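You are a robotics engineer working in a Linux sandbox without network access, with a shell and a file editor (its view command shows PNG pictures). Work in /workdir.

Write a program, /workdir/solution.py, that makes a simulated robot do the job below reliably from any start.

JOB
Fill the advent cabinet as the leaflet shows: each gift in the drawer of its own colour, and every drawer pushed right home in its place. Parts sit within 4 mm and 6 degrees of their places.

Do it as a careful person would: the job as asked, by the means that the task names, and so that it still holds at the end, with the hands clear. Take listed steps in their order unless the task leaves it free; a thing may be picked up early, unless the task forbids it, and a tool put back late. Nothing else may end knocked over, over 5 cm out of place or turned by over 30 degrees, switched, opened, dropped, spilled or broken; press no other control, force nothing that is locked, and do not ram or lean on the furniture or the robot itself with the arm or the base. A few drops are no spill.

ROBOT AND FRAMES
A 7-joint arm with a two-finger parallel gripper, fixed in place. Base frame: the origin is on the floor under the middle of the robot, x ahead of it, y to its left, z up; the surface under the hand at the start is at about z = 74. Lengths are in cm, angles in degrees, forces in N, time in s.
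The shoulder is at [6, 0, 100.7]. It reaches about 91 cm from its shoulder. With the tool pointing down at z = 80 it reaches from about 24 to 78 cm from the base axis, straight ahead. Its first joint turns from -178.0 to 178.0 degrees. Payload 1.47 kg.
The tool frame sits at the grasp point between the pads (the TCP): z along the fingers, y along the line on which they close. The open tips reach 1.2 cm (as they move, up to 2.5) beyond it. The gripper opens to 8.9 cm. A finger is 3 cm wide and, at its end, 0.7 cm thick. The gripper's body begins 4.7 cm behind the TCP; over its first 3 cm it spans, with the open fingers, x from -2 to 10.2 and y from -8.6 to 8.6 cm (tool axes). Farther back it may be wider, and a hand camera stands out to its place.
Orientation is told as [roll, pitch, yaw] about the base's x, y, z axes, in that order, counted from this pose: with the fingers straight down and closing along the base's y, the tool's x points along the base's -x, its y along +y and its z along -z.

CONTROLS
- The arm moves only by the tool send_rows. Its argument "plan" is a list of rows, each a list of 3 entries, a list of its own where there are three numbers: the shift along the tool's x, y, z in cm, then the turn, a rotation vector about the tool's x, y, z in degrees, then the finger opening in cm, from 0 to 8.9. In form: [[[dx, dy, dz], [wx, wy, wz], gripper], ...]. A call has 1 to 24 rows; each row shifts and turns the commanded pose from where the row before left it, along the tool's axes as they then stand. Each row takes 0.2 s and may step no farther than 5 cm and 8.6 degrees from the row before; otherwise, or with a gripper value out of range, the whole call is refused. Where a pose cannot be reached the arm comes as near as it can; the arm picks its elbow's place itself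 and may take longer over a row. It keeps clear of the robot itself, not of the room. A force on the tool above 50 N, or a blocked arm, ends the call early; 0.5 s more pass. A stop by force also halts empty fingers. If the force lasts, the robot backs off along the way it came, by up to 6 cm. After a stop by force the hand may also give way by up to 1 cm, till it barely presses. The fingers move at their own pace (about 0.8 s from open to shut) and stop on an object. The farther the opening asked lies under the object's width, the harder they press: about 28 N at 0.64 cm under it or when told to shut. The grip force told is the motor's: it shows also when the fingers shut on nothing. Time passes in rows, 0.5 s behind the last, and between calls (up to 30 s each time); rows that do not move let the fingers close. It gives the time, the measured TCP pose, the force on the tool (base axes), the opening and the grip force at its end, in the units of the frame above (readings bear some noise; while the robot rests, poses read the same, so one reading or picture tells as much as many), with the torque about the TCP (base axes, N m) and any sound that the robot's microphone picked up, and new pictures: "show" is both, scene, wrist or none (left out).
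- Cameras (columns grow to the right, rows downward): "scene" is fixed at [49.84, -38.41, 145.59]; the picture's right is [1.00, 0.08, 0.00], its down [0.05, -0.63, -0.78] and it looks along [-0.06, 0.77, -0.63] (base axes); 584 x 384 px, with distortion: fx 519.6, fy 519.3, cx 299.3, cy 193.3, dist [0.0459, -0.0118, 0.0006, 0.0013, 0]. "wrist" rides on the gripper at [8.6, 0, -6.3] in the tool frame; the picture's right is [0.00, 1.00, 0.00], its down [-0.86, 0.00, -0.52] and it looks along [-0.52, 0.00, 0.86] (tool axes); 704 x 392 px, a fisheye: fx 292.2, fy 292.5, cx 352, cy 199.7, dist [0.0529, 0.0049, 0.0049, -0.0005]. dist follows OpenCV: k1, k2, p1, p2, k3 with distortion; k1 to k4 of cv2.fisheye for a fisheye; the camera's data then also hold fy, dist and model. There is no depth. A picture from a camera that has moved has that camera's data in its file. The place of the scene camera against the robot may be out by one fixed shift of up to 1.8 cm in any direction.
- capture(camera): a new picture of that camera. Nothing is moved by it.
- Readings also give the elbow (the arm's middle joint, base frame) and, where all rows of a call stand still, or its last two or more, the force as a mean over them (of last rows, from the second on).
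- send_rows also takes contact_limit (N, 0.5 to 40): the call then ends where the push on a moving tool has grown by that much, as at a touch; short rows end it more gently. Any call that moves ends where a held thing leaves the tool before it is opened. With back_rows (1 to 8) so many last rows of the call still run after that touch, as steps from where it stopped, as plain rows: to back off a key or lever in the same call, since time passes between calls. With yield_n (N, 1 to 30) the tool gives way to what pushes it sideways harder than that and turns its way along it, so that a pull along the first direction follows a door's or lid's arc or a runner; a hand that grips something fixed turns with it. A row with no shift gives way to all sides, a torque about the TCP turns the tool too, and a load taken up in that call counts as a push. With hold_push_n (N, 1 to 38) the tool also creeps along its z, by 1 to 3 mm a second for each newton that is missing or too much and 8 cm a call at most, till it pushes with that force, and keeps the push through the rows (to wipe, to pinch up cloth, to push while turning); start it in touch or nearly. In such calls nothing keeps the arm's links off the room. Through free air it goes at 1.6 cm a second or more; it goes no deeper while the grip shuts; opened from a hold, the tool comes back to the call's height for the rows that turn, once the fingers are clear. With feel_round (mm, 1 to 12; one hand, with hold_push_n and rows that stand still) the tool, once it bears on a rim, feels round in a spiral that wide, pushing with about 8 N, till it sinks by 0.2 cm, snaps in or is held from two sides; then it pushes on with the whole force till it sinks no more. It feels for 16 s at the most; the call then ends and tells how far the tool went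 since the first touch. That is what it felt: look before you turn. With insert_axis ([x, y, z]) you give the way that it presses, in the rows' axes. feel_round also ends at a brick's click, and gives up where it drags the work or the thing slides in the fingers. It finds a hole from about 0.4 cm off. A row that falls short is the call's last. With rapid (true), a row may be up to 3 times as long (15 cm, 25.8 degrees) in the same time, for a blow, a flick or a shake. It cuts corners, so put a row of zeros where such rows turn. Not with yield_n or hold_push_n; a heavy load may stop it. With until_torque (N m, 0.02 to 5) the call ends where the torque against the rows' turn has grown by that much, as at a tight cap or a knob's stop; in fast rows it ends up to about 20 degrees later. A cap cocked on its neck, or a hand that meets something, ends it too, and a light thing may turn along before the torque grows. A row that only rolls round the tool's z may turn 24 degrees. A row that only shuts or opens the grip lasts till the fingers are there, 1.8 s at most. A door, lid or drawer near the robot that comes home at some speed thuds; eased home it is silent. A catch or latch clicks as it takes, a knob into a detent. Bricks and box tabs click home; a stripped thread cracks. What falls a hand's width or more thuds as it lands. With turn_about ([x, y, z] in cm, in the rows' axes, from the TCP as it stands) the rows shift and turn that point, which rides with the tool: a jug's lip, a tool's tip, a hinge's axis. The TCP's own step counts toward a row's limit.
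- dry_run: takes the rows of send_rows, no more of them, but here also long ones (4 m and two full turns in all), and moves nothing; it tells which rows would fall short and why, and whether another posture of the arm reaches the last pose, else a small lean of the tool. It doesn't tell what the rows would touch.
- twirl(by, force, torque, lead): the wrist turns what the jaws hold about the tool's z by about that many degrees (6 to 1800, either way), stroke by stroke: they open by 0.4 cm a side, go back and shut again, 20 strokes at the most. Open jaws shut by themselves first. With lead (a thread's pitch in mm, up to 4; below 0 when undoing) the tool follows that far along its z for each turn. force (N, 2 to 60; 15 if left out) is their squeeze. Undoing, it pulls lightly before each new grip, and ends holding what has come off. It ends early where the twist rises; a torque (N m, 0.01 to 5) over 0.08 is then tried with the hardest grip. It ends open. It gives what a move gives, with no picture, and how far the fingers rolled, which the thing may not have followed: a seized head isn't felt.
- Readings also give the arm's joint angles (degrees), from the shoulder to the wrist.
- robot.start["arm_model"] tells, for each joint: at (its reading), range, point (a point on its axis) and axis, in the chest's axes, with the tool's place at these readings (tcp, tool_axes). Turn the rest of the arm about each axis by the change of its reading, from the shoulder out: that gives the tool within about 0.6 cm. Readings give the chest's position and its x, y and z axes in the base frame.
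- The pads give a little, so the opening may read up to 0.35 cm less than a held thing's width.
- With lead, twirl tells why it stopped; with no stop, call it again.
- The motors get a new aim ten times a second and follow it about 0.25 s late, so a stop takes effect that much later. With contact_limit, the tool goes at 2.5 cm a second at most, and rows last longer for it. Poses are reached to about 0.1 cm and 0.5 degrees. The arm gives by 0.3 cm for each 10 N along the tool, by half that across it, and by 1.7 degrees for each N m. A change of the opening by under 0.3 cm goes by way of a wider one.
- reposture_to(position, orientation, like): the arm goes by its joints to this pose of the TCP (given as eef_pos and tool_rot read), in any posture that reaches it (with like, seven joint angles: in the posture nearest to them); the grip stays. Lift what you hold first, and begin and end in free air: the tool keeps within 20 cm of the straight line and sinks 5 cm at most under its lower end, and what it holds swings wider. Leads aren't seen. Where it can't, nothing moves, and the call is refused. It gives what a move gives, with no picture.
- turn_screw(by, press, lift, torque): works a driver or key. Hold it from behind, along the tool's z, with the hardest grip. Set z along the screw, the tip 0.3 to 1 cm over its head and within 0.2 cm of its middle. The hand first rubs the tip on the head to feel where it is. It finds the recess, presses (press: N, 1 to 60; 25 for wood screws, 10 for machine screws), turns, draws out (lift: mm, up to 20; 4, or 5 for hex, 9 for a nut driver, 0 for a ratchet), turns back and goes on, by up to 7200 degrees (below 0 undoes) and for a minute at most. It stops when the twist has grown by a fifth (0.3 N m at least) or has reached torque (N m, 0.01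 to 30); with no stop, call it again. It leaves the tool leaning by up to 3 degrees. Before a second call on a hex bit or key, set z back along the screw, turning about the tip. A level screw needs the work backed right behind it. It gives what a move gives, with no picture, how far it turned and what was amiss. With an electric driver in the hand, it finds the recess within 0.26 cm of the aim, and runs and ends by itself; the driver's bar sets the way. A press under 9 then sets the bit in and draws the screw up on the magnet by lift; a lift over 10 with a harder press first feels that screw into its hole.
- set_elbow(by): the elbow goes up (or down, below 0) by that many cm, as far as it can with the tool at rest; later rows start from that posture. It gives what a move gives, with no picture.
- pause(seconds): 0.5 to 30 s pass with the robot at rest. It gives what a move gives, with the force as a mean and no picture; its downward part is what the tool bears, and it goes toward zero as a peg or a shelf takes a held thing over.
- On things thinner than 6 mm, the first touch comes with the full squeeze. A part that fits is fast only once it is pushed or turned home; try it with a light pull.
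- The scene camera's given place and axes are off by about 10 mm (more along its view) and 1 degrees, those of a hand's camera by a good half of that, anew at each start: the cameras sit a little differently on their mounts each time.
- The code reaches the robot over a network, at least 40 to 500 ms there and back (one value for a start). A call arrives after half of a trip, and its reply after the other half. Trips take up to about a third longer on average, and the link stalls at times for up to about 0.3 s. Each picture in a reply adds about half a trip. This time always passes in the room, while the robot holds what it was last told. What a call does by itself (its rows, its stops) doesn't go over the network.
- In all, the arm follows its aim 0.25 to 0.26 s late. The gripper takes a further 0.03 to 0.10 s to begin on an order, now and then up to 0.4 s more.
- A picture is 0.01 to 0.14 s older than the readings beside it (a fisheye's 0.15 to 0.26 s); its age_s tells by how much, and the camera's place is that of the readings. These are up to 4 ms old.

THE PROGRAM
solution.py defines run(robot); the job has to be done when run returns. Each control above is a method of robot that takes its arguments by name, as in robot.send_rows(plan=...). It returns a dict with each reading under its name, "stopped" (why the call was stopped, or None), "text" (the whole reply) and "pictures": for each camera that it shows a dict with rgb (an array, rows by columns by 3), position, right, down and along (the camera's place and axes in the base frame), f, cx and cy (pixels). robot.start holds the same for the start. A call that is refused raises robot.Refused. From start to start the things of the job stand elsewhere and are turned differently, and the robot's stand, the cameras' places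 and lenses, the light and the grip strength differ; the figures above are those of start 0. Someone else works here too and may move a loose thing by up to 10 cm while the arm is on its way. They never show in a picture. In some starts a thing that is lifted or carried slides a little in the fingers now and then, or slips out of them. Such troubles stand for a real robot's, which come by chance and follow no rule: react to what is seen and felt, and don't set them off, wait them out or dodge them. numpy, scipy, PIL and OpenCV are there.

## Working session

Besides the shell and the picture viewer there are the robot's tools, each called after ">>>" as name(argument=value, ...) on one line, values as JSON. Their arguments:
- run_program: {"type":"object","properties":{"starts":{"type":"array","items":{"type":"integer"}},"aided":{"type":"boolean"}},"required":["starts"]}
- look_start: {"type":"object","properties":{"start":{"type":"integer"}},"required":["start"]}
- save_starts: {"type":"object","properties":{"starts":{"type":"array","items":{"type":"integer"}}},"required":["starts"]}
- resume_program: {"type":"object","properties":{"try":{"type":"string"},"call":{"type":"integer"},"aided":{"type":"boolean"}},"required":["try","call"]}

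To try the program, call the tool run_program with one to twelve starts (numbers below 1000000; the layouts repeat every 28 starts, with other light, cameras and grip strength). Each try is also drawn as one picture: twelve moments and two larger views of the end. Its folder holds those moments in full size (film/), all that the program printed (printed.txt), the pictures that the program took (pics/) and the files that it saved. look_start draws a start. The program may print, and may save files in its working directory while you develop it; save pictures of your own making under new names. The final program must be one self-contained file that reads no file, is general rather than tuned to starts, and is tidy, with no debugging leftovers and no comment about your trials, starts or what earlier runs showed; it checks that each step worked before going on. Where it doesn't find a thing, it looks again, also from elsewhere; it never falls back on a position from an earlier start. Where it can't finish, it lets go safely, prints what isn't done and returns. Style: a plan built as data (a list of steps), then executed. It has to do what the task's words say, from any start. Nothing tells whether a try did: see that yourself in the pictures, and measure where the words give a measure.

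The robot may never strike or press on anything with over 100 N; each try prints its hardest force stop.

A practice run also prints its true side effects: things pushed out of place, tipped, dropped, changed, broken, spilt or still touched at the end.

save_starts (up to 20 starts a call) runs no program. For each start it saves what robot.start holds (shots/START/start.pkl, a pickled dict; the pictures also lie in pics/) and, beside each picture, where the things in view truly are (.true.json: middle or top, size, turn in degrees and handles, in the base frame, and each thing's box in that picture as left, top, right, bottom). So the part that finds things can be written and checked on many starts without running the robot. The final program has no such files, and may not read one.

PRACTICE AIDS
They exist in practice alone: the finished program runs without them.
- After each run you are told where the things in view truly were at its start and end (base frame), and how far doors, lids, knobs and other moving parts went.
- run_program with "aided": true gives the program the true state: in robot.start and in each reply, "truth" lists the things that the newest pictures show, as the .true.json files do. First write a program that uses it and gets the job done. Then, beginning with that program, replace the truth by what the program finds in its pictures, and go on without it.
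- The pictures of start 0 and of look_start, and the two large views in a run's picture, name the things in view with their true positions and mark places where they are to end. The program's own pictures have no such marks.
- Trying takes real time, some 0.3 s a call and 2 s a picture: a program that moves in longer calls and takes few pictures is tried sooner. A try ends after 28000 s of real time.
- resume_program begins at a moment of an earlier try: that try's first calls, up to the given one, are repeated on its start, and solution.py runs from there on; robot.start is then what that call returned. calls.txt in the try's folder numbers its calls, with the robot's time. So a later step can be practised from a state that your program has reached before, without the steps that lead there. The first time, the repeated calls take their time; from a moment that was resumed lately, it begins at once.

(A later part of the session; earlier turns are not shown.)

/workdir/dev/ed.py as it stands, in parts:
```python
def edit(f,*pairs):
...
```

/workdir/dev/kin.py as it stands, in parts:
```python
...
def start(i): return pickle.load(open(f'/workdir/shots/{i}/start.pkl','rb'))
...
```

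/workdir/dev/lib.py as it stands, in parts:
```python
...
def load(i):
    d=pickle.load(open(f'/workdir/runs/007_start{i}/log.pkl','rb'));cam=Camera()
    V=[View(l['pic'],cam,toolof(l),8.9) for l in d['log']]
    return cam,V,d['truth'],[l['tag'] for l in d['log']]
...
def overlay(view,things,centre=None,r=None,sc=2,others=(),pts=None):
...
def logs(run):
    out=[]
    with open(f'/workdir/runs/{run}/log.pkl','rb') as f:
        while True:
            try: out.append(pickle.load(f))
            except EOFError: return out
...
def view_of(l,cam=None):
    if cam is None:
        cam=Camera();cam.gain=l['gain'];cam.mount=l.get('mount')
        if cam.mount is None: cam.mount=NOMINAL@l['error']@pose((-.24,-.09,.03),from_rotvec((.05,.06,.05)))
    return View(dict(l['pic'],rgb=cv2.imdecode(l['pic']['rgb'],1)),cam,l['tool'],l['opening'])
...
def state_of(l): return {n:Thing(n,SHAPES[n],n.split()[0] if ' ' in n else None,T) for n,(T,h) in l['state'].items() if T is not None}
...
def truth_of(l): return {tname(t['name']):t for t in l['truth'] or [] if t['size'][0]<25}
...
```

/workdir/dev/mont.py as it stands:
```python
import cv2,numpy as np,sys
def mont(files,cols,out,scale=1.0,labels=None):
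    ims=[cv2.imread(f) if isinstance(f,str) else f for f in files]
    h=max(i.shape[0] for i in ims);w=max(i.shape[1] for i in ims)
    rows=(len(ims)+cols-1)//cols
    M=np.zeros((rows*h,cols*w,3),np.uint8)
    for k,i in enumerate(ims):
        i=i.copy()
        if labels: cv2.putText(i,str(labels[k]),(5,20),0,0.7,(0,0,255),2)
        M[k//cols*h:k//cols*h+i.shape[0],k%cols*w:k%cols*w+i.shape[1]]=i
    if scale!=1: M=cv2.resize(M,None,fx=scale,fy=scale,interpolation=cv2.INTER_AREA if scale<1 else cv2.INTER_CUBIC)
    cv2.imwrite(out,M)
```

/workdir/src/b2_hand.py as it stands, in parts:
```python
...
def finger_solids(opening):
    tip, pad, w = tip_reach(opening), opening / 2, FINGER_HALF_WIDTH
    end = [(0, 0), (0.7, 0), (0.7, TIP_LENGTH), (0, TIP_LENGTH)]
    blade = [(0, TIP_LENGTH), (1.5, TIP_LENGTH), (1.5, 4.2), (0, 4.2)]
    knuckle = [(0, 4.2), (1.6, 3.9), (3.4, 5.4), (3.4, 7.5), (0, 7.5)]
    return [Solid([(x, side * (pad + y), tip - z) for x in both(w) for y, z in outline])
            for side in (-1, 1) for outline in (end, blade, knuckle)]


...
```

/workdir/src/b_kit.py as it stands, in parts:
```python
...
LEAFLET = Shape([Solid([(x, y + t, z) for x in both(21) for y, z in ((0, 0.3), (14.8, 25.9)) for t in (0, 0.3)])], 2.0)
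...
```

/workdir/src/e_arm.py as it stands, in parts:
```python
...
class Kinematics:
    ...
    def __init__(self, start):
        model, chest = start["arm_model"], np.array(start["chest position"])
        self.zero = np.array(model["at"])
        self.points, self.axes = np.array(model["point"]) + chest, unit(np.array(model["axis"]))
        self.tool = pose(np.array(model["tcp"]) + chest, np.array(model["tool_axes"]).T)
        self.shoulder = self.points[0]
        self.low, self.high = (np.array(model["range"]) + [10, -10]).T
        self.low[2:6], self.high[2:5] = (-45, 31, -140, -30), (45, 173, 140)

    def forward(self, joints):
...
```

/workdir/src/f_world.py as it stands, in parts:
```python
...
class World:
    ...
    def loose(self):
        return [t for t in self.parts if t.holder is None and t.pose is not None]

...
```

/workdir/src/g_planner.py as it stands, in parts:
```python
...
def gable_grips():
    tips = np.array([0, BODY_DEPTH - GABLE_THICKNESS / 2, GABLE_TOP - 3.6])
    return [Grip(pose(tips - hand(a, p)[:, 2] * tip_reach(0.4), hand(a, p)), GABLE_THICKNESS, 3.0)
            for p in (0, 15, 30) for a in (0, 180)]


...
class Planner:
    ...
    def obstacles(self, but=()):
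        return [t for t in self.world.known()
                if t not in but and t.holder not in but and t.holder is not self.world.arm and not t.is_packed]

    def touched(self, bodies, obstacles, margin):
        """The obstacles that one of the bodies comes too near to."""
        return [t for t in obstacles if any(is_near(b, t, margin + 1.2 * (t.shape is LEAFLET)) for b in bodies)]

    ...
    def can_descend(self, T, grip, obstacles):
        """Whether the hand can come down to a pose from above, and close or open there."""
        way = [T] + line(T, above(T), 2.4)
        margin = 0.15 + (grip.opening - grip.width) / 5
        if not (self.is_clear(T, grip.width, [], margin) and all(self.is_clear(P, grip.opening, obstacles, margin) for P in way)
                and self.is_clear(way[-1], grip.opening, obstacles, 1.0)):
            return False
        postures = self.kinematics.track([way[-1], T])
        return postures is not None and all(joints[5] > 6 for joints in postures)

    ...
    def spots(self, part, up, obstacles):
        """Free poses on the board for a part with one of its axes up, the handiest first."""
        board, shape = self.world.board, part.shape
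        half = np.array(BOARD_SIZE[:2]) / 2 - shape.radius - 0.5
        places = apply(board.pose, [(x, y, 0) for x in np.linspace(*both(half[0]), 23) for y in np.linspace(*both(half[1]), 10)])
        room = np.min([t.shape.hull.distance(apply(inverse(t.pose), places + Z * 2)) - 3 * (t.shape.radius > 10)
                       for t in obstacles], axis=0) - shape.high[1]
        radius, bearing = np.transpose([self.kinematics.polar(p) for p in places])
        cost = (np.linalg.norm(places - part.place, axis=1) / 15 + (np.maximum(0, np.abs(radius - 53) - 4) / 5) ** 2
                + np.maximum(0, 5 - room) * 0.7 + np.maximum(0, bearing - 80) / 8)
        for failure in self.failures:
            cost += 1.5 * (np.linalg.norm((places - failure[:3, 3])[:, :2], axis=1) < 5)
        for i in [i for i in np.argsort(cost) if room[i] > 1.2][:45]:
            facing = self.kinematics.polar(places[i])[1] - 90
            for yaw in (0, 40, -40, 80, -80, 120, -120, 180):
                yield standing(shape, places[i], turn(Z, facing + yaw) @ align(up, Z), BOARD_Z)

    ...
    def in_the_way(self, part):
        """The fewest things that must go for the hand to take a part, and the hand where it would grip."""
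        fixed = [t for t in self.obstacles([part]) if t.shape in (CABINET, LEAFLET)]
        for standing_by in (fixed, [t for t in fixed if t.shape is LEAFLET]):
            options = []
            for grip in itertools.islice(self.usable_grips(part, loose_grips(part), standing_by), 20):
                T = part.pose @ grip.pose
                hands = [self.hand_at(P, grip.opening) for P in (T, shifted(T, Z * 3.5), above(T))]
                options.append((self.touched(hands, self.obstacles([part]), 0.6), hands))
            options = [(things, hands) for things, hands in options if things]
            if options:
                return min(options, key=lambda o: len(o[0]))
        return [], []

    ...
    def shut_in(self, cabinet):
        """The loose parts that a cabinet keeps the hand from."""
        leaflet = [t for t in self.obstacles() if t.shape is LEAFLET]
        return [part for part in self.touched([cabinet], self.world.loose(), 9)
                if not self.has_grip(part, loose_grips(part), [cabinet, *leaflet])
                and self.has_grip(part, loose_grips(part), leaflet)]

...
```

```bash
cd /workdir; sed -n 331,600p src/h_job.py; cat exp/debug.py
```

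```text
    """Each step has an action, and a test of whether it is done."""

    def __init__(self, robot):
        super().__init__(robot)
        self.homes = {colour: cell(column, row) for colour, _, column, row in LEAFLET_STEPS}
        self.stand, self.centred, self.checked = None, set(), False

    def is_surveyed(self):
        return self.world.board.pose is not None and self.world.cabinet.pose is not None

    def cabinet_stands(self):
        now = self.world.cabinet.pose
        return now is not None and self.stand is not None and max(apart(now, self.stand)) < 2

    def is_packed(self, colour):
        return self.world.gifts[colour].is_packed

    def is_centred(self, colour):
        return colour in self.centred

    def is_slid_in(self, colour):
        return self.world.drawers[colour].holder is self.world.cabinet

    def standing_out(self, colour):
        return self.homes[colour][1, 3] - self.world.drawers[colour].offset[1, 3]

    def is_home(self, colour):
        return self.is_slid_in(colour) and self.standing_out(colour) < 0.22

    def is_checked(self):
        return self.checked

    def grip_choice(self, part, grips):
        """Gives a function that picks the best usable one of the grips."""
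        return lambda: next((Move(g, None) for g in self.planner.usable_grips(part, grips) if self.planner.is_flat(part)), None)

    def stand_cabinet(self):
        """See to it that the cabinet stands where its cells can be reached, and shuts no part in."""
        cabinet = self.world.cabinet
        self.locate(cabinet)
        stuck = self.planner.shut_in(cabinet)
        if stuck or not self.planner.is_workable(cabinet.pose):
            self.move_cabinet(stuck)
        if self.planner.is_workable(cabinet.pose):
            self.stand = cabinet.pose

    def look_into(self, colour):
        """Look straight down into a drawer. Gives whether its gift shows there."""
        drawer = self.world.drawers[colour]
        self.make_ready(drawer)
        _, view = self.reach_for(drawer, self.grip_choice(drawer, front_grips()[:1]))
        return self.world.follow_gift(colour, view)

    def pack(self, colour):
        """Put a gift into the middle of its drawer. One that is missing may lie there already."""
        world, drawer, gift = self.world, self.world.drawers[colour], self.world.gifts[colour]
        self.centred.discard(colour)
        if gift.pose is None and self.look_into(colour):
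            return
        self.make_ready(drawer)
        self.make_ready(gift)
        move, _ = self.reach_for(gift, self.grip_choice(gift, top_grips(gift)))
        self.pick(gift, move.grip)
        drops = [Grip(T, move.grip.width, move.grip.width + 0.9) for T in drop_poses()]
        drop, view = self.reach_for(drawer, self.grip_choice(drawer, drops))
        if world.follow_load(gift, view)[0] > 0.33:
            raise Setback(f"the {gift.name} has slid in the fingers")
        T = drawer.pose @ pose(Y * GIFT_BACK) @ drop.grip.pose @ pose(-gift.offset[:3, 3] * (0.7, 1, 0))
        self.move([above(T), shifted(T, Z * 3)], 2)
        self.arm.settle(shifted(T, Z * 3), 0.15)
        if self.feel_down(T, 3.0) > 0.4:
            self.move([above(T)], 2)
            raise Setback(f"the {gift.name} met the rim of its drawer")
        self.let_go(self.arm.opening + 0.5)
        gift.put(drawer.pose @ seat(gift), drawer)
        self.move([shifted(T, Z), above(T)], 1.5)

    def off_seat(self, colour):
        """How far and by what angle a packed gift is from where it should be."""
        offset = self.world.gifts[colour].offset
        return np.hypot(offset[0, 3], offset[1, 3] - GIFT_BACK), abs(heading(offset[:3, 0]))

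    def centre(self, colour):
        """See where a gift has come to rest in its drawer, and draw it to the middle with the shut fingertips."""
        drawer, gift = self.world.drawers[colour], self.world.gifts[colour]
        for _ in range(0 if self.is_slid_in(colour) else 4):
            seen = self.look_into(colour)
            distance, angle = self.off_seat(colour)
            if seen and distance < 0.2 and angle < 3.5:
                self.centred.add(colour)
                return
            grip = next(self.planner.usable_grips(drawer, touch_grips(gift)), None)
            if grip is None:
                self.relocate(drawer)
                continue
            x, y, yaw = (*gift.offset[:2, 3], np.clip(heading(gift.offset[:3, 0]), -14, 14)) if seen else (0, GIFT_BACK, 0)
            start = pose((x / 2, (y - GIFT_BACK) / 2, 0), turn(Z, yaw / 2))
            end = seat(gift, y=GIFT_BACK) @ inverse(seat(gift, x, y, yaw)) @ start
            start, end = (drawer.pose @ T @ grip.pose for T in (start, end))
            self.travel(above(start, 3), 0)
            height = self.feel_down(shifted(start, -0.6 * Z), 2.5) - 0.6
            if seen and abs(height) < 0.4:
                self.move([shifted(end, Z * height)], 0.12, swing=2, hold_push_n=3)
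            self.move([above(self.arm.pose, 2), above(end)], 1.5)
            if height < -0.5:
                gift.lose()
                raise Setback(f"the {gift.name} isn't in its drawer")
            if not seen:
                raise Setback(f"the {gift.name} doesn't show in its drawer")

    def slide_in(self, colour):
        """Take a filled drawer by its front and slide it well into its cell."""
        world, planner, drawer, home = self.world, self.planner, self.world.drawers[colour], self.homes[colour]
        grip = front_grips()[0]
        lane = planner.lane(world.cabinet.pose, home)
        sweep = [planner.hand_at(T, 5.8) for T in lane] + [drawer.at(T @ inverse(grip.pose)) for T in lane[:4]]
        for part in planner.touched(sweep, [t for t in world.loose() if t is not drawer], 0.6):
            self.relocate(part, sweep)
        self.look_into(colour)
        self.pick(drawer, grip)
        self.travel(lane[1])
        for nudge in NUDGES:
            if self.try_cell(drawer, home @ pose((nudge[0], 0, nudge[1]))):
                break
        else:
            raise Setback(f"the {drawer.name} won't go into its cell")
        depth = (inverse(world.cabinet.pose @ home) @ drawer.pose)[1, 3]
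        self.let_go(self.arm.opening + 0.8, world.cabinet)
        drawer.offset = home @ pose(Y * depth)
        self.move([world.cabinet.pose @ home @ push_pose(1 - depth)], 1.5)

    def try_cell(self, drawer, home):
        """Take aim and slide the held drawer in. Gives False, with the hand back, if it meets the cell's rim."""
        world, start = self.world, self.arm.pose
        view = self.look()
        world.follow_cabinet(view)
        if world.cabinet.pose is None:
            raise Setback("the cabinet is no longer where it was")
        slid, turned = world.follow_load(drawer, view)
        if slid > 0.7 or turned > 10:
            raise Setback(f"the {drawer.name} has slid in the fingers")
        if self.is_centred(drawer.colour) and world.follow_gift(drawer.colour, view):
            distance, angle = self.off_seat(drawer.colour)
            if distance > 0.33 or angle > 5.5:
                self.centred.discard(drawer.colour)
                raise Setback(f"the {drawer.colour} gift has slid in its drawer")

        def at(distance):
            return world.cabinet.pose @ home @ before_cell(distance) @ inverse(drawer.offset)

        def depth():
            return -(inverse(drawer.pose) @ world.cabinet.pose @ home @ before_cell(0))[1, 3]

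        self.move([at(1.5), at(0.5)], 0.7)
        self.arm.settle(at(0.5), 0.1)
        self.move([at(-0.6)], 0.14, contact_limit=3)
        if depth() < 0.35:
            self.move([at(1), start], 1)
            return False
        for _ in range(4):
            if self.move([at(-SLIDE_IN)], 0.25, contact_limit=3.5) or depth() > SLIDE_IN - 0.15:
                break
        if depth() < SLIDE_IN - 0.6:
            self.move([at(1), start], 0.5)
            return False
        return True

    def push_home(self, colour):
        """Ease a drawer home with the fingertips on both sides of its knob, and see that it is."""
        world, drawer = self.world, self.world.drawers[colour]

        def at(short):
            return world.cabinet.pose @ self.homes[colour] @ push_pose(short)

        ready = at(self.standing_out(colour) + 1)
        if apart(self.arm.pose, ready)[0] > 1:
            self.travel(at(7), 2.1)
        self.arm.set_grip(2.1)
        self.move([ready], 1)
        self.arm.settle(ready, 0.17)
        self.move([at(0.6)], 0.35, contact_limit=5)
        self.move([at(-0.2)], 0.08, contact_limit=2.5)
        drawer.offset = self.homes[colour]
        self.move([at(2), at(7)], 2)
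        self.see_drawers([colour])

    def see_drawers(self, colours):
        view = self.look()
        self.world.follow_cabinet(view)
        if self.world.cabinet.pose is None:
            raise Setback("the cabinet is no longer where it was")
        for drawer in [self.world.drawers[c] for c in colours]:
            if not self.world.follow_drawer(drawer, view):
                drawer.lose()
                raise Setback(f"the {drawer.name} isn't in its cell")

    def check(self):
        """Look at the cabinet's front once more, half by half."""
        for columns in ((0, 1), (2, 3)):
            middle = self.world.cabinet.pose @ cell(np.mean(columns), 1)
            self.travel_to_one_of([middle @ push_pose(short) for short in (9, 7, 5)], WIDE_OPEN)
            self.see_drawers([c for c, _, column, _ in LEAFLET_STEPS if column in columns and self.is_slid_in(c)])
        self.checked = True


# ---------------------------------------------------------------- the plan

Step = namedtuple("Step", "text action test arguments needs")
TRIES = 8


def make_plan():
    """The steps in the leaflet's order. A step can begin once the steps that it needs are done."""
    survey = Step("find the things", Job.survey, Job.is_surveyed, (), ())
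    cabinet = Step("stand the cabinet on the board", Job.stand_cabinet, Job.cabinet_stands, (), (survey,))
    plan = [survey, cabinet]
    for colour, _, _, _ in LEAFLET_STEPS:
        pack = Step(f"put the {colour} gift into its drawer", Job.pack, Job.is_packed, (colour,), (survey,))
        centre = Step(f"centre the {colour} gift", Job.centre, Job.is_centred, (colour,), (pack,))
        slide = Step(f"slide the {colour} drawer into its cell", Job.slide_in, Job.is_slid_in, (colour,), (cabinet, pack))
        push = Step(f"push the {colour} drawer home", Job.push_home, Job.is_home, (colour,), (cabinet, slide))
        plan += [pack, centre, slide, push]
    return plan + [Step("check the cabinet", Job.check, Job.is_checked, (), (cabinet,))]


def run(robot):
    job, plan, tries = Job(robot), make_plan(), Counter()

    def is_done(step):
        return step.test(job, *step.arguments)

    def next_step():
        """The first step that is open; one that a later mishap has undone comes up again."""
        return next((s for s in plan if tries[s] < TRIES and all(map(is_done, s.needs)) and not is_done(s)), None)

    upset = False
    while step := next_step():
        tries[step] += 1
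        try:
            if upset:
                job.regroup()
                upset = False
            if not is_done(step):
                print(step.text)
                step.action(job, *step.arguments)
        except (Setback, robot.Refused) as setback:
            print(f"  {setback}")
            upset = True
    job.withdraw()
    undone = [step.text for step in plan if not is_done(step)]
    print("Not done: " + "; ".join(undone) if undone else "The cabinet is filled.")

import pickle, time, sys, traceback, builtins
np.set_printoptions(precision=2,suppress=True,linewidth=200)
_LOG=[];_T0=time.time();_J=[None]
def _wrap(cls,name,after):
    f=getattr(cls,name)
    def g(self,*a,**k):
        r=f(self,*a,**k);after(self,r,*a,**k);return r
    setattr(cls,name,g)
def _state(w): return {t.name:(None if t.pose is None else t.pose.copy(),getattr(t.holder,'name','arm') if t.holder else None) for t in w.things}
def _pic(w,v):
    r=w.arm.reading;p=dict(r['pictures']['wrist']);p['rgb']=cv2.imencode('.png',p['rgb'])[1]
    fr=[f.name for f in traceback.extract_stack()[-7:-2] if f.name!='g']
    _LOG.append(dict(tag='>'.join(fr[-3:]),pic=p,tool=w.arm.pose,opening=r['opening'],truth=r.get('truth'),state=_state(w),mount=w.camera.mount.copy(),gain=w.camera.gain,t=r['t']))
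    with open('log.pkl','ab') as f: pickle.dump(_LOG.pop(),f)
    _N[0]+=1
_N=[-1];_C=[0]
_wrap(World,'picture',_pic)
def D(*a): print(f'    [{_N[0]} c{_C[0]}]',*a)
def _note(arm,r,reading):
    _C[0]+=reading is not arm.robot.start
    odd=[k for k in reading if k.startswith('out of') or 'sound' in k or 'heard' in k]
    q=np.array(reading['joint angles'])
    if reading['stopped'] or odd: D('t%.0f'%reading['t'],(reading['stopped'] or '').replace('the force on the tool changed by as much as was asked','touch').replace('stopped in ','').split(';')[0][:90],[(k[:12],str(reading[k])[:80]) for k in odd] or '','F',np.array(reading['wrist_force']),'q',q.round() if odd else '',traceback.extract_stack()[-6].name)
    with open('calls.pkl','ab') as f: pickle.dump({'by':[f.name for f in traceback.extract_stack()[:-2] if f.name!='g'][-7:],'wall':time.time(),'cpu':time.process_time(),**{k:v for k,v in reading.items() if k not in('pictures','text','arm_model')}},f)
_wrap(Arm,'note',_note)
def _find(w,r,t,views):
    if len(views)<5 and r and t.colour:
        o=w.besides(t);c=overlap(t,views,o)
        if c[0]<0.8 or t.tilt>1: D('find',t.name,t.place,'tilt %.0f'%t.tilt,np.array(c))
    elif not r: D('NOT FOUND',t.name,len(views))
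_wrap(World,'find',_find)
_wrap(World,'follow_load',lambda w,r,l,v:D('load',l.name,'%.2f %.1f'%r,l.offset[:3,3]))
_fc=World.follow_cabinet
def _follow(w,v):
    b=w.cabinet.pose;_fc(w,v)
    if w.cabinet.pose is not None:
        d=inverse(b)@w.cabinet.pose;D('cab',d[:2,3],'%.2f'%heading(d[:3,0]),'sup %.2f'%edge_support(w.cabinet,[v],w.known(),tolerance=2))
World.follow_cabinet=_follow
_fs=find_seat
def find_seat(g,d,v):
    T,s=_fs(g,d,v);D('seat',g.name,T[:2,3],'%.0f sc %.2f'%(heading(T[:3,0]),s));return T,s
_wrap(World,'follow_drawer',lambda w,r,d,v:D('home',d.name,r,'%.2f'%(d.offset[1,3]-cell(0,0)[1,3]),'%.2f'%overlap(d,[v],w.besides(d))[0]))
_wrap(Handler,'pick',lambda h,r,t,g:D('picked',t.name,'op',h.arm.opening,'of %.2f'%g.width,h.kinematics.parameters(t.pose@g.pose).round()))
_wrap(Handler,'set_down',lambda h,r,T,**k:D('set down',T[:3,3]))
_wrap(Job,'try_cell',lambda h,r,d,home:D('cell',r,np.array(h.arm.reading['wrist_force'])@h.world.cabinet.pose[:3,:3],'q',np.round(h.arm.reading['joint angles'])))
_wrap(Arm,'reposture',lambda a,r,T,q:D('reposture'))
def _dump(h,r): pickle.dump((_state(h.world),h.world.camera.mount),open('survey.pkl','wb'))
_wrap(Handler,'survey',_dump)
_wrap(Handler,'survey',lambda h,r:D('cam',h.world.camera.mount[:3,3],rotvec(h.world.camera.mount[:3,:3]),'missing',[t.name for t in h.world.missing()],'odd',[(t.name,round(t.tilt)) for t in h.world.known() if t.tilt>1]))
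_run=run
def run(robot):
    _run(robot);D('real %.0f cpu %.0f'%(time.time()-_T0,time.process_time()))
```

```bash
cd /workdir; cat dev/lib.py dev/ed.py dev/sb.py dev/pr.sh dev/t17.py dev/a3.py; echo ------; cat dev/fake.py; ls dev runs
```

```text
import glob,pickle,sys,time
exec(''.join(open(f).read() for f in sorted(glob.glob('/workdir/src/*.py'),key=lambda f:f.replace('_','!'))))
from mont import mont
R0=np.diag([-1.,1.,-1.])
def toolof(r): return pose(r['eef_pos'],Rotation.from_euler('xyz',r['tool_rot'],degrees=True).as_matrix()@R0)
SS=[0,1,3,4,5,6,7,8,9,10,11,12]
def load(i):
    d=pickle.load(open(f'/workdir/runs/007_start{i}/log.pkl','rb'));cam=Camera()
    V=[View(l['pic'],cam,toolof(l),8.9) for l in d['log']]
    return cam,V,d['truth'],[l['tag'] for l in d['log']]
def load2(run='005'):
    L=pickle.load(open(f'/workdir/runs/{run}_start2/log.pkl','rb'));cam=Camera()
    return cam,[View(l['pictures']['wrist'],cam,toolof(l),l['opening']) for l in L],{t['name']:t for l in L for t in l['truth']}
def true_thing(t):
    n=t['name'];R=turn(Z,t['yaw']);c=np.array(t['centre'])
    if 'drawer' in n: return Thing(n,DRAWER,n.split()[0],pose(c+R@Y*KNOB_LENGTH/2,R))
    if n=='advent cabinet': return Thing(n,CABINET,None,pose(c+R@[0,-3.8,-8.55],R))
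    if 'board' in n: return Thing(n,BOARD,None,pose([c[0],c[1],74],R))
    for k,s in dict(reel=REEL,pot=POT,cube=CUBE,parcel=PARCEL).items():
        if k in n: return Thing(n,s,n.split()[0],pose(c,R))
def overlay(view,things,centre=None,r=None,sc=2,others=(),pts=None):
    im=np.clip(view.rgb[:,:,::-1]*255,0,255).astype(np.uint8);im[(view.clear<0.5)]//=2
    x0=y0=0
    if centre is not None:
        u=view.project(np.array(centre,float));rx,ry=r if isinstance(r,tuple) else (r,r);x0,y0=int(u[0]-rx),int(u[1]-ry)
        im=cv2.warpAffine(im,np.array([[1.,0,-x0],[0,1,-y0]]),(2*rx,2*ry))
    im=cv2.resize(im,None,fx=sc,fy=sc,interpolation=cv2.INTER_CUBIC)
    def dot(P,col):
        for u in view.project(P): cv2.circle(im,(int((u[0]-x0+.5)*sc),int((u[1]-y0+.5)*sc)),1,col,-1)
    for t in things:
        for kind,col in ((OUTLINE,(255,255,255)),(TRIM,(255,0,0)),(CREASES,(0,255,255)))[:3 if t.colour else 1]:
            if kind==TRIM and all(s.painted for s in t.shape.solids): continue
            dot(visible_edges(t,view,[o for o in others if o.name!=t.name],kind)[0],col)
    if pts is not None: dot(pts,(0,0,255))
    return im
np.set_printoptions(precision=2,suppress=True,linewidth=160)
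def logs(run):
    out=[]
    with open(f'/workdir/runs/{run}/log.pkl','rb') as f:
        while True:
            try: out.append(pickle.load(f))
            except EOFError: return out
NOMINAL=pose((8.62,0,-6.32),from_rotvec((-24.48,-24.46,87.62)))
def view_of(l,cam=None):
    if cam is None:
        cam=Camera();cam.gain=l['gain'];cam.mount=l.get('mount')
        if cam.mount is None: cam.mount=NOMINAL@l['error']@pose((-.24,-.09,.03),from_rotvec((.05,.06,.05)))
    return View(dict(l['pic'],rgb=cv2.imdecode(l['pic']['rgb'],1)),cam,l['tool'],l['opening'])
SHAPES={'board':BOARD,'cabinet':CABINET,'leaflet':LEAFLET,**{f'{c} drawer':DRAWER for c,*_ in LEAFLET_STEPS},**{f'{c} gift':s for c,s,*_ in LEAFLET_STEPS}}
def state_of(l): return {n:Thing(n,SHAPES[n],n.split()[0] if ' ' in n else None,T) for n,(T,h) in l['state'].items() if T is not None}
def tname(n): return 'cabinet' if 'cabinet' in n else n if 'drawer' in n else n.split()[0]+' gift'
def truth_of(l): return {tname(t['name']):t for t in l['truth'] or [] if t['size'][0]<25}
def world_of(l):
    w=World(None);w.camera=view_of(l).camera;N={t.name:t for t in w.things}
    for n,(T,h) in l['state'].items(): N[n].put(T)
    for n,(T,h) in l['state'].items():
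        if h and h!='arm' and T is not None: N[n].put(T,N[h])
    w.N=N;return w
def planner_of(l,i=0):
    w=world_of(l);st=pickle.load(open(f'/workdir/shots/{i%28}/start.pkl','rb'));K=Kinematics(st)
    w.arm=type('A',(),dict(pose=l['tool'],opening=l['opening']))();return w,K,Planner(K,w)
def edit(f,*pairs):
    p='/workdir/src/'+f if '/' not in f else f
    s=open(p).read()
    for a,b in zip(pairs[::2],pairs[1::2]):
        if isinstance(a,tuple):
            assert s.count(a[0])==1,(f,a[0],s.count(a[0]))
            i=s.index(a[0]);j=s.index(a[1],i+1) if a[1] else len(s);s=s[:i]+b+s[j:]
        else:
            assert s.count(a)==1,(f,a,s.count(a));s=s.replace(a,b)
    open(p,'w').write(s)
import sys,re,glob
from collections import Counter
for d in sorted(glob.glob(f'/workdir/runs/{sys.argv[1]}_start*'),key=lambda d:int(d.split('start')[1])):
    L=open(d+'/printed.txt').read().split('\n');out=[];pic=0
    for l in L:
        m=re.match(r'    \[(\d+) c(\d+)\]',l)
        if m: pic=m[1]
        elif re.match(r'  [a-z]',l):
            l=l.strip().replace('the ','')
            if out and out[-1][1]==l: out[-1][2]+=1
            else: out.append([pic,l,1])
    print(d.split('/')[-1],'OK' if any('is filled' in l for l in L) else '--','; '.join(f'{p}:{l}'+(f' x{n}' if n>1 else '') for p,l,n in out)[:900])
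awk -v a=$2 -v b=$3 '{if(match($0,/^    \[[0-9]+/)){p=substr($0,6,RLENGTH-5)+0}; if(p>=a&&p<=b)print}' /workdir/runs/$1/printed.txt | cut -c1-${4:-150}
from lib import *
for run in sys.argv[1:]:
    L=logs(run)
    for k,l in enumerate(L):
        if 'try_cell' in l['tag']:
            name=next(n for n,(T,h) in l['state'].items() if h=='arm');t=truth_of(l).get(name)
            w=world_of(l);w.arm=type('A',(),dict(pose=l['tool']))();d=w.N[name];b=d.pose.copy();v=view_of(l)
            r=w.follow_load(d,v);c=np.array(t['centre'])
            def err(T): return T[:3,:3].T@(apply(T,(0,-.9,0))-c)
            print(run,k,name[:6],'true tilt',t['tilt'],'prior tilt %.1f'%angle_between(b[:3,2],Z),'post %.1f'%np.degrees(np.arcsin(d.pose[2,1])),'prior err',err(b),'post',err(d.pose),'yaw',round(wrap(heading(b[:3,0])-t['yaw']),1))
from lib import *
def calls(run):
    out=[]
    with open(f'/workdir/runs/{run}/calls.pkl','rb') as f:
        while True:
            try: out.append(pickle.load(f))
            except EOFError: return out
if __name__=='__main__':
    C=calls(sys.argv[1]);K=Kinematics(pickle.load(open('/workdir/shots/2/start.pkl','rb')))
    a,b=int(sys.argv[2]),int(sys.argv[3]);st=int(sys.argv[4]) if len(sys.argv)>4 else 1
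    for i in range(a,b,st):
        c=C[i];print(i,'%.1f'%c['t'],K.parameters(toolof(c)).round(1),np.round(c['joint angles']).astype(int),'el',np.round(c['elbow']).astype(int),c['opening'],np.array(c['wrist_force']),(c['stopped'] or '')[:30])
------
"""Kinematic stand-in: the world model is the truth; tests reach, grips, routes and the plan's logic."""
from lib import *
import traceback
class Fake:
    class Refused(Exception): pass
    def __init__(s,i):
        s.start=pickle.load(open(f'/workdir/shots/{i}/start.pkl','rb'));s.K=Kinematics(s.start);s.T=toolof(s.start);s.q=np.array(s.start['joint angles'],float)
        s.op=8.9;s.t=0;s.calls=0;s.pics=0;s.job=None;s.worst=[]
    def reading(s,stopped=None):
        s.calls+=1;s.t+=0.8
        return {'t':s.t,'eef_pos':s.T[:3,3],'tool_rot':Rotation.from_matrix(s.T[:3,:3]@R0).as_euler('xyz',degrees=True),'opening':s.op,'joint angles':s.q.copy(),'stopped':stopped,'wrist_force':[0,0,0]}
    def ik(s):
        q=s.K.solve(s.T,s.q)
        if q is None: q=s.K.posture(s.T)
        if q is None: s.worst.append(s.K.parameters(s.T).round())
        else: s.q=q
    def send_rows(s,plan,show=None,contact_limit=None,hold_push_n=None):
        assert 1<=len(plan)<=24
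        for d,w,g in plan:
            assert np.linalg.norm(d)<=5 and np.linalg.norm(w)<=8.6
            s.T=s.T@pose(d,from_rotvec(w));s.t+=max(.2,np.linalg.norm(d)/2.5 if contact_limit else 0);s.ik()
        if g==0: s.op=s.job.width
        else: s.op=g
        return s.reading()
    def reposture_to(s,position,orientation,like):
        s.q=np.array(like);s.T=pose(position,Rotation.from_euler('xyz',orientation,degrees=True).as_matrix()@R0);s.t+=1.5;s.rep=getattr(s,'rep',0)+1;return s.reading()
def play(i,state=None,verbose=False):
    R=Fake(i);S=state or pickle.load(open(f'/workdir/dev/state{i}.pkl','rb'));picks=[];ev=[]
    class J(Job):
        def __init__(s,r):
            super().__init__(r);r.job=s;w=s.world
            def pic(): r.pics+=1;s.arm.rest();return None
            w.picture=pic;w.review=lambda v:None;w.find=lambda t,v:t.pose is not None;w.calibrate=lambda*a:None
            w.follow_cabinet=lambda v:None;w.follow_load=lambda l,v:(0,0);w.follow_drawer=lambda d,v:True;w.follow_gift=lambda c,v:w.gifts[c].is_packed
        def pick(s,t,g):
            s.width=g.width;picks.append(t.name)
            if verbose: print('   pick',t.name,s.kinematics.parameters(t.pose@g.pose).round(),'t %.0f'%R.t)
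            super().pick(t,g)
        def travel(s,goal,opening=None):
            try: super().travel(goal,opening)
            except Setback:
                K=s.kinematics;P=s.planner;ob=P.obstacles([s.load] if s.load else []);op=s.grip.width if s.load else opening
                m='      noway %s -> %s load %s post %s touch %s %s'%(K.parameters(s.arm.pose).round(),K.parameters(goal).round(),s.load and s.load.name,K.posture(goal),[t.name for t in P.touched([P.hand_at(goal,max(op,s.arm.opening))],ob,.1)],[f.name for f in traceback.extract_stack()[-4:-1]])
                if not said: print(m);said.append(m)
                raise
        def reach_for(s,t,choose):
            try: return super().reach_for(t,choose)
            except Setback as e:
                if not said and 'gripped' in str(e):
                    P=s.planner;said.append(1)
                    print('      nogrip',t.name,np.round(s.kinematics.polar(t.place)),'z %.1f tilt %.0f margin %.1f'%(t.place[2],t.tilt,board_margin(s.world.board,t.place)),'leaf',apply(inverse(s.world.leaflet.pose),t.place),'cab',apply(inverse(s.world.cabinet.pose),t.place),[len(list(P.usable_grips(t,loose_grips(t),ob))) for ob in ([],[s.world.leaflet],[s.world.cabinet],None)])
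                raise
    said=[]
    def survey(s):
        f=s.lookout(*LOOKOUTS[0]);s.arm.reposture(f,s.kinematics.posture(f))
        for v in s.views_from(LOOKOUTS): pass
        for t in s.world.things: t.pose=S[t.name]
    G=globals();import lib
    oj,os_=lib.Job,lib.Job.survey;lib.Job.survey=survey
    lib.Job=J;lib.print=lambda m:(ev.append(m),verbose and print(m))
    t0=time.process_time()
    try: lib.run(R)
    except Exception: traceback.print_exc()
    finally: lib.Job=oj;oj.survey=os_
    extra=Counter(picks);extra.subtract({n:1 for n in SHAPES if ' ' in n})
    print(i,ev[-1][:150],'| t %.0f calls %d pics %d rep %d cpu %.0f'%(R.t,R.calls,R.pics,getattr(R,'rep',0),time.process_time()-t0),'short',len(R.worst),R.worst[:1],'extra',sum(v for v in extra.values() if v>0),dict(Counter(e.strip() for e in ev if e[0]==' ')),flush=True)
    return R
if __name__=='__main__':
    for i in eval(sys.argv[1]): play(i,verbose=len(sys.argv)>2)
dev:
F.pkl
P.pkl
a.txt
a1.py
a2.py
a3.py
a4.py
a5.py
a6.py
a7.py
b.txt
base.py
build.py
cal011.pkl
cal2.npy
cal2.pkl
col1.py
conf.py
data.py
dims.py
ed.py
f1.txt
f2.txt
fake.py
fit1.py
fit2.py
fit3.py
geo.py
kin.py
lib.py
mkres.py
mont.py
p1.py
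plotc.py
pr.sh
samples.pkl
samples.py
sb.py
sc0.png
sc1.png
sc2.png
show.py
state0.pkl
state1.pkl
state10.pkl
state11.pkl
state12.pkl
state13.pkl
state14.pkl
state15.pkl
state16.pkl
state17.pkl
state18.pkl
state19.pkl
state2.pkl
state20.pkl
state21.pkl
state22.pkl
state23.pkl
state24.pkl
state3.pkl
state4.pkl
state5.pkl
state6.pkl
state7.pkl
state8.pkl
state9.pkl
states.py
t.png
t1.py
t10.py
t11.py
t12.py
t13.py
t14.py
t15.py
t16.py
t17.py
t18.py
t2.py
t3.py
t4.py
t5.py
t6.py
t7.py
t8.py
t9.py
top.py
v1.py
wr0.png
wr1.png
wr2.png

runs:
002_start1
004_start2
005_start2
006_start2
007_start0
007_start1
007_start10
007_start11
007_start12
007_start3
007_start4
007_start5
007_start6
007_start7
007_start8
007_start9
008_start2
009_start2
010_start2
011_start2
012_start2
013_start2
014_start2
015_start2
016_start2
017_start10
017_start12
017_start3
017_start6
018_start13
018_start14
018_start15
018_start16
018_start17
018_start18
018_start19
018_start20
018_start21
018_start22
018_start23
018_start24
```

```bash
cd /workdir/dev; python sb.py 018; tail -45 ../runs/018_start17/printed.txt | cut -c1-170
```

```text
018_start13 -- 6:there is no free way x8; 34:yellow gift slipped out of fingers; 56:blue drawer won't stand where it can be used x2; 68:spot for blue drawer is no longer free
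018_start14 -- 23:green gift has slid in its drawer
018_start15 OK 25:yellow gift can't be gripped as it lies; 54:fingers didn't close squarely on teal gift; 57:teal drawer can't be gripped as it lies
018_start16 -- 6:there is no spot for cabinet x8; 23:green gift doesn't show in its drawer; 35:pink gift can't be gripped as it lies x8
018_start17 -- 11:red gift slipped out of fingers; 25:green drawer slipped out of fingers; 42:spot for green drawer is no longer free
018_start18 -- 36:yellow drawer has slid in fingers
018_start19 OK 6:red gift can't be gripped as it lies; 45:pink gift can't be gripped as it lies
018_start20 -- 15:red drawer has slid in fingers
018_start21 OK 8:purple gift can't be gripped as it lies; 40:blue gift is no longer where it was
018_start22 OK 34:blue gift is no longer where it was x5; 58:fingers didn't close squarely on pink gift
018_start23 -- 8:cabinet is no longer where it was; 13:there is no spot for cabinet x7; 28:green gift is no longer where it was; 33:there is no spot for cabinet x7; 56:pink gift slipped out of fingers; 77:purple gift slipped out of fingers x2
018_start24 -- 19:fingers met something on their way to green drawer x8; 75:arm was stopped on its way
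    [33 c175] NOT FOUND green gift 1
    [34 c177] NOT FOUND green gift 8
    [34 c177] NOT FOUND green gift 1
    [35 c179] NOT FOUND green gift 9
    [35 c179] NOT FOUND green gift 1
    [36 c181] NOT FOUND green gift 10
    [36 c181] NOT FOUND green gift 1
    [37 c183] NOT FOUND green gift 11
    [37 c183] NOT FOUND green gift 1
    [38 c185] NOT FOUND green gift 12
    [38 c185] NOT FOUND green gift 1
    [39 c187] NOT FOUND green gift 13
    [39 c187] NOT FOUND green gift 1
    [40 c189] NOT FOUND green gift 14
    [40 c189] NOT FOUND green gift 1
    [41 c191] NOT FOUND green gift 15
    [41 c191] NOT FOUND green gift 1
put the green gift into its drawer
    [42 c194] NOT FOUND green gift 1
    [42 c194] find green drawer [35.32 48.79 76.7 ] tilt 0 [0.71 0.   0.   1.  ]
    [42 c198] picked green drawer op 4.81 of 4.80 [ 57.  59.  81.  -0.  -0. -28.]
    [42 c200] t546 row 8: touch  F [0.  0.3 0.4] q  feel_down
  the spot for the green drawer is no longer free
    [43 c204] t555 row 8: touch  F [ 0.6 -1.3  0.2] q  feel_down
Traceback (most recent call last):
  File "solution.py", line 2150, in run
    _run(robot);D('real %.0f cpu %.0f'%(time.time()-_T0,time.process_time()))
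    ~~~~^^^^^^^
  File "solution.py", line 2086, in run
    job.regroup()
    ~~~~~~~~~~~^^
  File "solution.py", line 1825, in regroup
    self.put_load_down()
    ~~~~~~~~~~~~~~~~~~^^
  File "solution.py", line 1813, in put_load_down
    self.set_down(move.target, wary=False)
    ~~~~~~~~~~~~~^^^^^^^^^^^^^^^^^^^^^^^^^
  File "solution.py", line 2105, in g
    r=f(self,*a,**k);after(self,r,*a,**k);return r
                     ~~~~~^^^^^^^^^^^^^^^
TypeError: <lambda>() got an unexpected keyword argument 'wary'
```

```bash
cd /workdir/dev; cat top.py; cat mkres.py; cat ../exp/_state.py | cut -c1-200 | head -30; cat states.py; cat build.py
```

```text
"""top view of the world model at a picture: run:pic ..."""
from lib import *
def top(w,extra=(),S=5,truth=None):
    im=np.full((110*S,115*S,3),215,np.uint8)
    def px(P): P=np.asarray(P);return np.stack([(95-P[...,1])*S,(100-P[...,0])*S],-1).round().astype(np.int32)
    C=dict(red=(0,0,220),green=(0,170,0),yellow=(0,220,230),blue=(230,80,0),pink=(200,160,255),teal=(160,160,0),orange=(0,140,255),purple=(170,0,140))
    for r in (30,45,60,72): cv2.circle(im,tuple(px([6,0]).tolist()),r*S,(190,190,190))
    for t in [*w.things,*extra]:
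        if t.pose is None: continue
        col=C.get(t.colour) or {BOARD:(90,90,90),LEAFLET:(255,255,255),CABINET:(150,190,220)}.get(t.shape,(0,0,0))
        for s in t.shape.solids:
            h=cv2.convexHull(px(apply(t.pose,s.corners)))
            if t in extra: cv2.polylines(im,[h],True,(0,0,0))
            else:
                cv2.fillConvexPoly(im,h,col)
                if t.shape is CABINET: cv2.polylines(im,[h],True,(60,90,120))
    return im
if __name__=='__main__':
    ims=[]
    for a in sys.argv[1:]:
        run,k=a.split(':');L=logs(run);im=top(world_of(L[int(k)]),S=4);cv2.putText(im,a,(3,15),0,.5,(0,0,0));ims.append(im)
    cv2.imwrite('/tmp/v.png',np.hstack(ims))
# writes exp/_state.py : world state + arm model as of picture k of a run, for resumed experiments
from lib import *
import base64
run,k=sys.argv[1],int(sys.argv[2]);l=logs(run)[k];s=pickle.load(open('/workdir/shots/%d/start.pkl'%(int(run.split('start')[1])%28),'rb'))
d=dict(state=l['state'],mount=view_of(l).camera.mount,error=l.get('error'),gain=l['gain'],start={k:s[k] for k in ('arm_model','chest position')})
open('/workdir/exp/_state.py','w').write('import pickle,base64\n_S=pickle.loads(base64.b64decode(%r))\n'%base64.b64encode(pickle.dumps(d))+'''
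def resumed(robot):
    robot.start.update(_S['start']);j=Job(robot);w=j.world;N={t.name:t for t in w.things}
    for n,(T,h) in _S['state'].items(): N[n].put(T)
    for n,(T,h) in _S['state'].items():
        if h and h!='arm': N[n].put(T,N[h])
    w.camera.gain=_S['gain'];w.camera.mount=_S['mount'];j.stand=w.cabinet.pose;j.arm.grip=j.arm.opening
    return j
def tr(j,name):
    for t in j.arm.reading['truth']:
        n=t['name']
        if n==name or name.endswith('gift') and n.split()[0]==name.split()[0] and 'drawer' not in n:
            R=turn(Z,t['yaw']);return pose(np.array(t['centre'])+(R@Y*.9 if 'drawer' in n else 0),R),t.get('tilt')
    return None,None
def rel(j,c):
    (d,a),(g,b)=tr(j,c+' drawer'),tr(j,c+' gift')
    if d is None or g is None: return 'unseen'
    r=inverse(d)@g;return '%s yaw %.0f tilts %s %s d %s'%(r[:3,3].round(2),heading(r[:3,0]),a,b,d[:3,3].round(2))
''')
import pickle,base64
_S=pickle.loads(base64.b64decode(b'gASV5RIAAAAAAAB9lCiMBXN0YXRllH2UKIwFYm9hcmSUjBZudW1weS5fY29yZS5tdWx0aWFycmF5lIwMX3JlY29uc3RydWN0lJOUjAVudW1weZSMB25kYXJyYXmUk5RLAIWUQwFilIeUUpQoSwFLBEsEhpRoB4wFZHR5c

def resumed(robot):
    robot.start.update(_S['start']);j=Job(robot);w=j.world;N={t.name:t for t in w.things}
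    for n,(T,h) in _S['state'].items(): N[n].put(T)
    for n,(T,h) in _S['state'].items():
        if h and h!='arm': N[n].put(T,N[h])
    w.camera.gain=_S['gain'];w.camera.mount=_S['mount'];j.stand=w.cabinet.pose;j.arm.grip=j.arm.opening
    return j
def tr(j,name):
    for t in j.arm.reading['truth']:
        n=t['name']
        if n==name or name.endswith('gift') and n.split()[0]==name.split()[0] and 'drawer' not in n:
            R=turn(Z,t['yaw']);return pose(np.array(t['centre'])+(R@Y*.9 if 'drawer' in n else 0),R),t.get('tilt')
    return None,None
def rel(j,c):
    (d,a),(g,b)=tr(j,c+' drawer'),tr(j,c+' gift')
    if d is None or g is None: return 'unseen'
    r=inverse(d)@g;return '%s yaw %.0f tilts %s %s d %s'%(r[:3,3].round(2),heading(r[:3,0]),a,b,d[:3,3].round(2))
from lib import *
for i in eval(sys.argv[1]):
    cam,V,T,tags=load(i);V=V[:6]
    class Rb: start=pickle.load(open(f'../shots/{i}/start.pkl','rb'))
    j=Job(Rb());j.world.camera=cam;j.views_from=lambda l:iter(V if l is LOOKOUTS else []);j.survey()
    pickle.dump({t.name:t.pose for t in j.world.things},open(f'state{i}.pkl','wb'));print(i,[t.name for t in j.world.missing()])
    if i==3:
        d=j.world.drawers['blue'];O=j.world.besides(d);V=sorted(V,key=lambda v:np.linalg.norm(v.eye-d.place))[:4]
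        for R in (np.eye(3),turn(Z,180)):
            o=d.at(d.pose@pose(R=R));print(overlap(o,V,O),edge_support(o,V,O,TRIM),(edges_shown(o,V,O,CREASES,1.5)-.4).sum()/40)
        mont([overlay(v,[d],d.place,50,3,O) for v in V],4,'t.png')
import glob,sys
s=''.join(open(f).read() for f in sorted(glob.glob('/workdir/src/*.py'),key=lambda f:f.replace('_','!')))
for f in sys.argv[1:]: s+='\n'+open(f).read()
open('/workdir/solution.py','w').write(s.rstrip('\n')+'\n')
```

```bash
cd /workdir/dev; python a3.py 018_start17 194 205; python - <<'E'
from lib import *
L=logs('018_start17')
for k in (41,42,43):
    l=L[k];print(k,l['tag'],{n:(np.round(t['centre'],2),t['yaw'],t.get('tilt')) for n,t in truth_of(l).items() if 'green' in n or 'orange gift' in n}, l['state']['green drawer'][0][:3,3])
ims=[overlay(view_of(L[k]),[state_of(L[k])['green drawer']],sc=1) for k in (42,43)]
cv2.imwrite('/tmp/v.png',np.hstack(ims))
E
```

```text
194 527.4 [ 57.2  58.9  86.2  -0.1   0.  -28.2] [ 57  26   2 100  -1  54  29] el [ 15  15 125] 6.45 [-0.8 -0.1  0.9] 
195 530.6 [ 57.   59.   86.2  -0.1   0.  -28.3] [ 58  25   2 101  -1  54  29] el [ 15  15 125] 6.45 [ 0.1 -0.1  0.6] 
196 535.0 [ 56.8  59.   79.2  -0.1   0.  -28.3] [ 57  31   2 104  -2  44  29] el [ 16  17 123] 6.45 [ 0.5 -0.7  0.6] 
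197 537.1 [ 56.9  59.   79.3   0.    0.  -28.3] [ 57  31   2 104  -2  44  29] el [ 16  17 123] 4.81 [0.1 0.4 0.6] 
198 538.6 [ 56.8  59.   81.   -0.   -0.1 -28.3] [ 57  30   2 104  -2  46  29] el [ 16  16 124] 4.81 [0.2 0.9 0.6] 
199 543.4 [59.2 53.9 83.   0.2 -0.  79.7] [ 39  33  18  96 -12  52 -72] el [ 21  14 122] 4.81 [ 0.2  0.2 -0.5] 
200 545.8 [59.3 53.8 80.4  0.2 -0.  80.3] [ 39  36  18  97 -13  50 -72] el [ 21  15 122] 4.81 [0.  0.3 0.4] stopped in row 8: the force on
201 547.9 [59.1 53.8 86.3 -0.1  0.2 80.3] [ 38  31  19  95 -12  57 -73] el [ 20  13 123] 4.81 [-0.6  0.1 -1.1] 
202 548.9 [59.1 53.8 86.3 -0.2  0.2 80.3] [ 38  30  19  95 -12  57 -73] el [ 20  13 123] 4.81 [-0.7  0.6  0.3] 
203 552.4 [50.1 42.  83.1 -0.1 -0.1 39.9] [ 32  17  10 120  -4  43 -37] el [ 17   8 127] 4.81 [-0.5  0.1  0.2] 
204 554.7 [49.7 42.3 80.4 -0.1 -0.1 40. ] [ 32  19  10 122  -5  39 -36] el [ 18   9 127] 4.81 [ 0.6 -1.3  0.2] stopped in row 8: the force on
41 regroup>search>views_from {'green drawer': (array([34.6, 48.4, 76.7]), -59.0, 0), 'green gift': (array([36.6, 49.1, 76.2]), -150.0, 0), 'orange gift': (array([33.8, 52.3, 75.8]), -140.0, 0)} [35.35 48.8  76.7 ]
42 reach_for>inspect>look {'green drawer': (array([34.6, 48.4, 76.7]), -59.0, 0), 'green gift': (array([36.6, 49.1, 76.2]), -150.0, 0), 'orange gift': (array([33.8, 52.3, 75.8]), -140.0, 0)} [35.35 48.8  76.7 ]
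43 run>run>regroup {'green drawer': (array([41.4, 47.1, 82.7]), 44.0, 3), 'green gift': (array([40.3, 48.9, 82.1]), -46.0, 3), 'orange gift': (array([33.8, 52.3, 75.8]), -140.0, 0)} [40.82 47.74 83.75]
```

View /tmp/v.png

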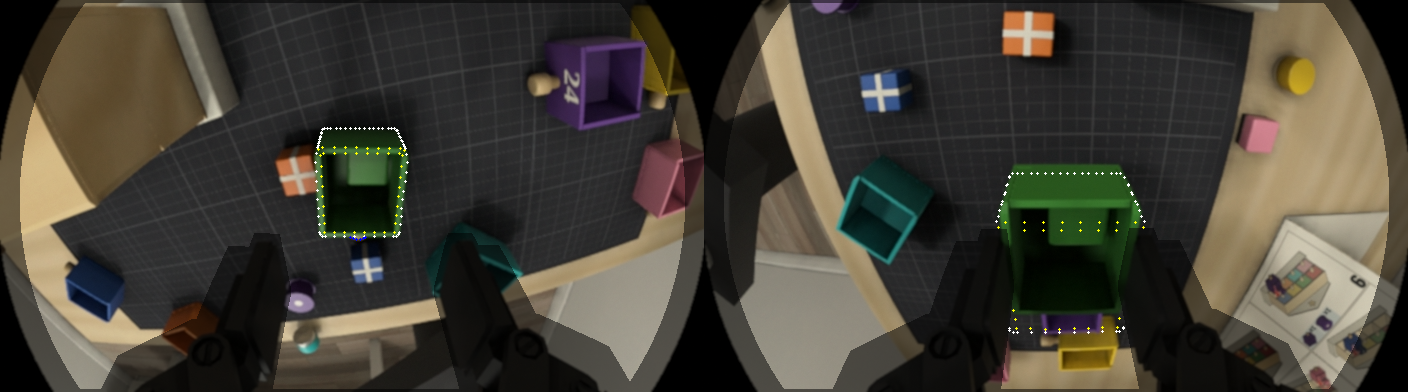

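```bash
cd /workdir/dev; cp -r ../src /tmp/src_bak3; python - <<'E'
from ed import edit
edit('b2_hand.py',"knuckle = [(0, 4.2), (1.6, 3.9), (3.4, 5.4), (3.4, 7.5), (0, 7.5)]","knuckle = [(0, 4.2), (1.6, 3.9), (4.3, 6.2), (4.3, 8.5), (0, 8.5)]")
edit('e_arm.py',"        self.low[2:6], self.high[2:5] = (-45, 31, -140, -30), (45, 173, 140)\n",
"        self.low[2:], self.high[2:5], self.high[6] = (-45, 31, -140, -30, -173), (45, 173, 140), 173\n")
edit('g_planner.py',"margin + 1.2 * (t.shape is LEAFLET)) for b in bodies)]","2 * margin + 0.2 if t.shape is LEAFLET else margin) for b in bodies)]",
"for p in (0, 15, 30) for a in (0, 180)]","for p in (0, 15, 30, 45) for a in (0, 180)]",
"all(joints[5] > 6 for joints in postures)","all(joints[5] > 6 and abs(joints[6]) < 165 for joints in postures)",
"if room[i] > 1.2][:45]","if room[i] > 1.2][:120]",
"self.obstacles([part]), 0.6), hands))","self.obstacles([part]), 1.0), hands))",
"self.world.loose(), 9)","self.world.loose(), 25)")
E
python - <<'E'
import pickle
s=pickle.load(open('/workdir/shots/0/start.pkl','rb'));print(s['arm_model']['range'])
E
```

```text
[[-175.0, 175.0], [-116.0, 118.0], [-175.0, 175.0], [-3.0, 181.0], [-175.0, 175.0], [-95.0, 178.0], [-175.0, 175.0]]
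```

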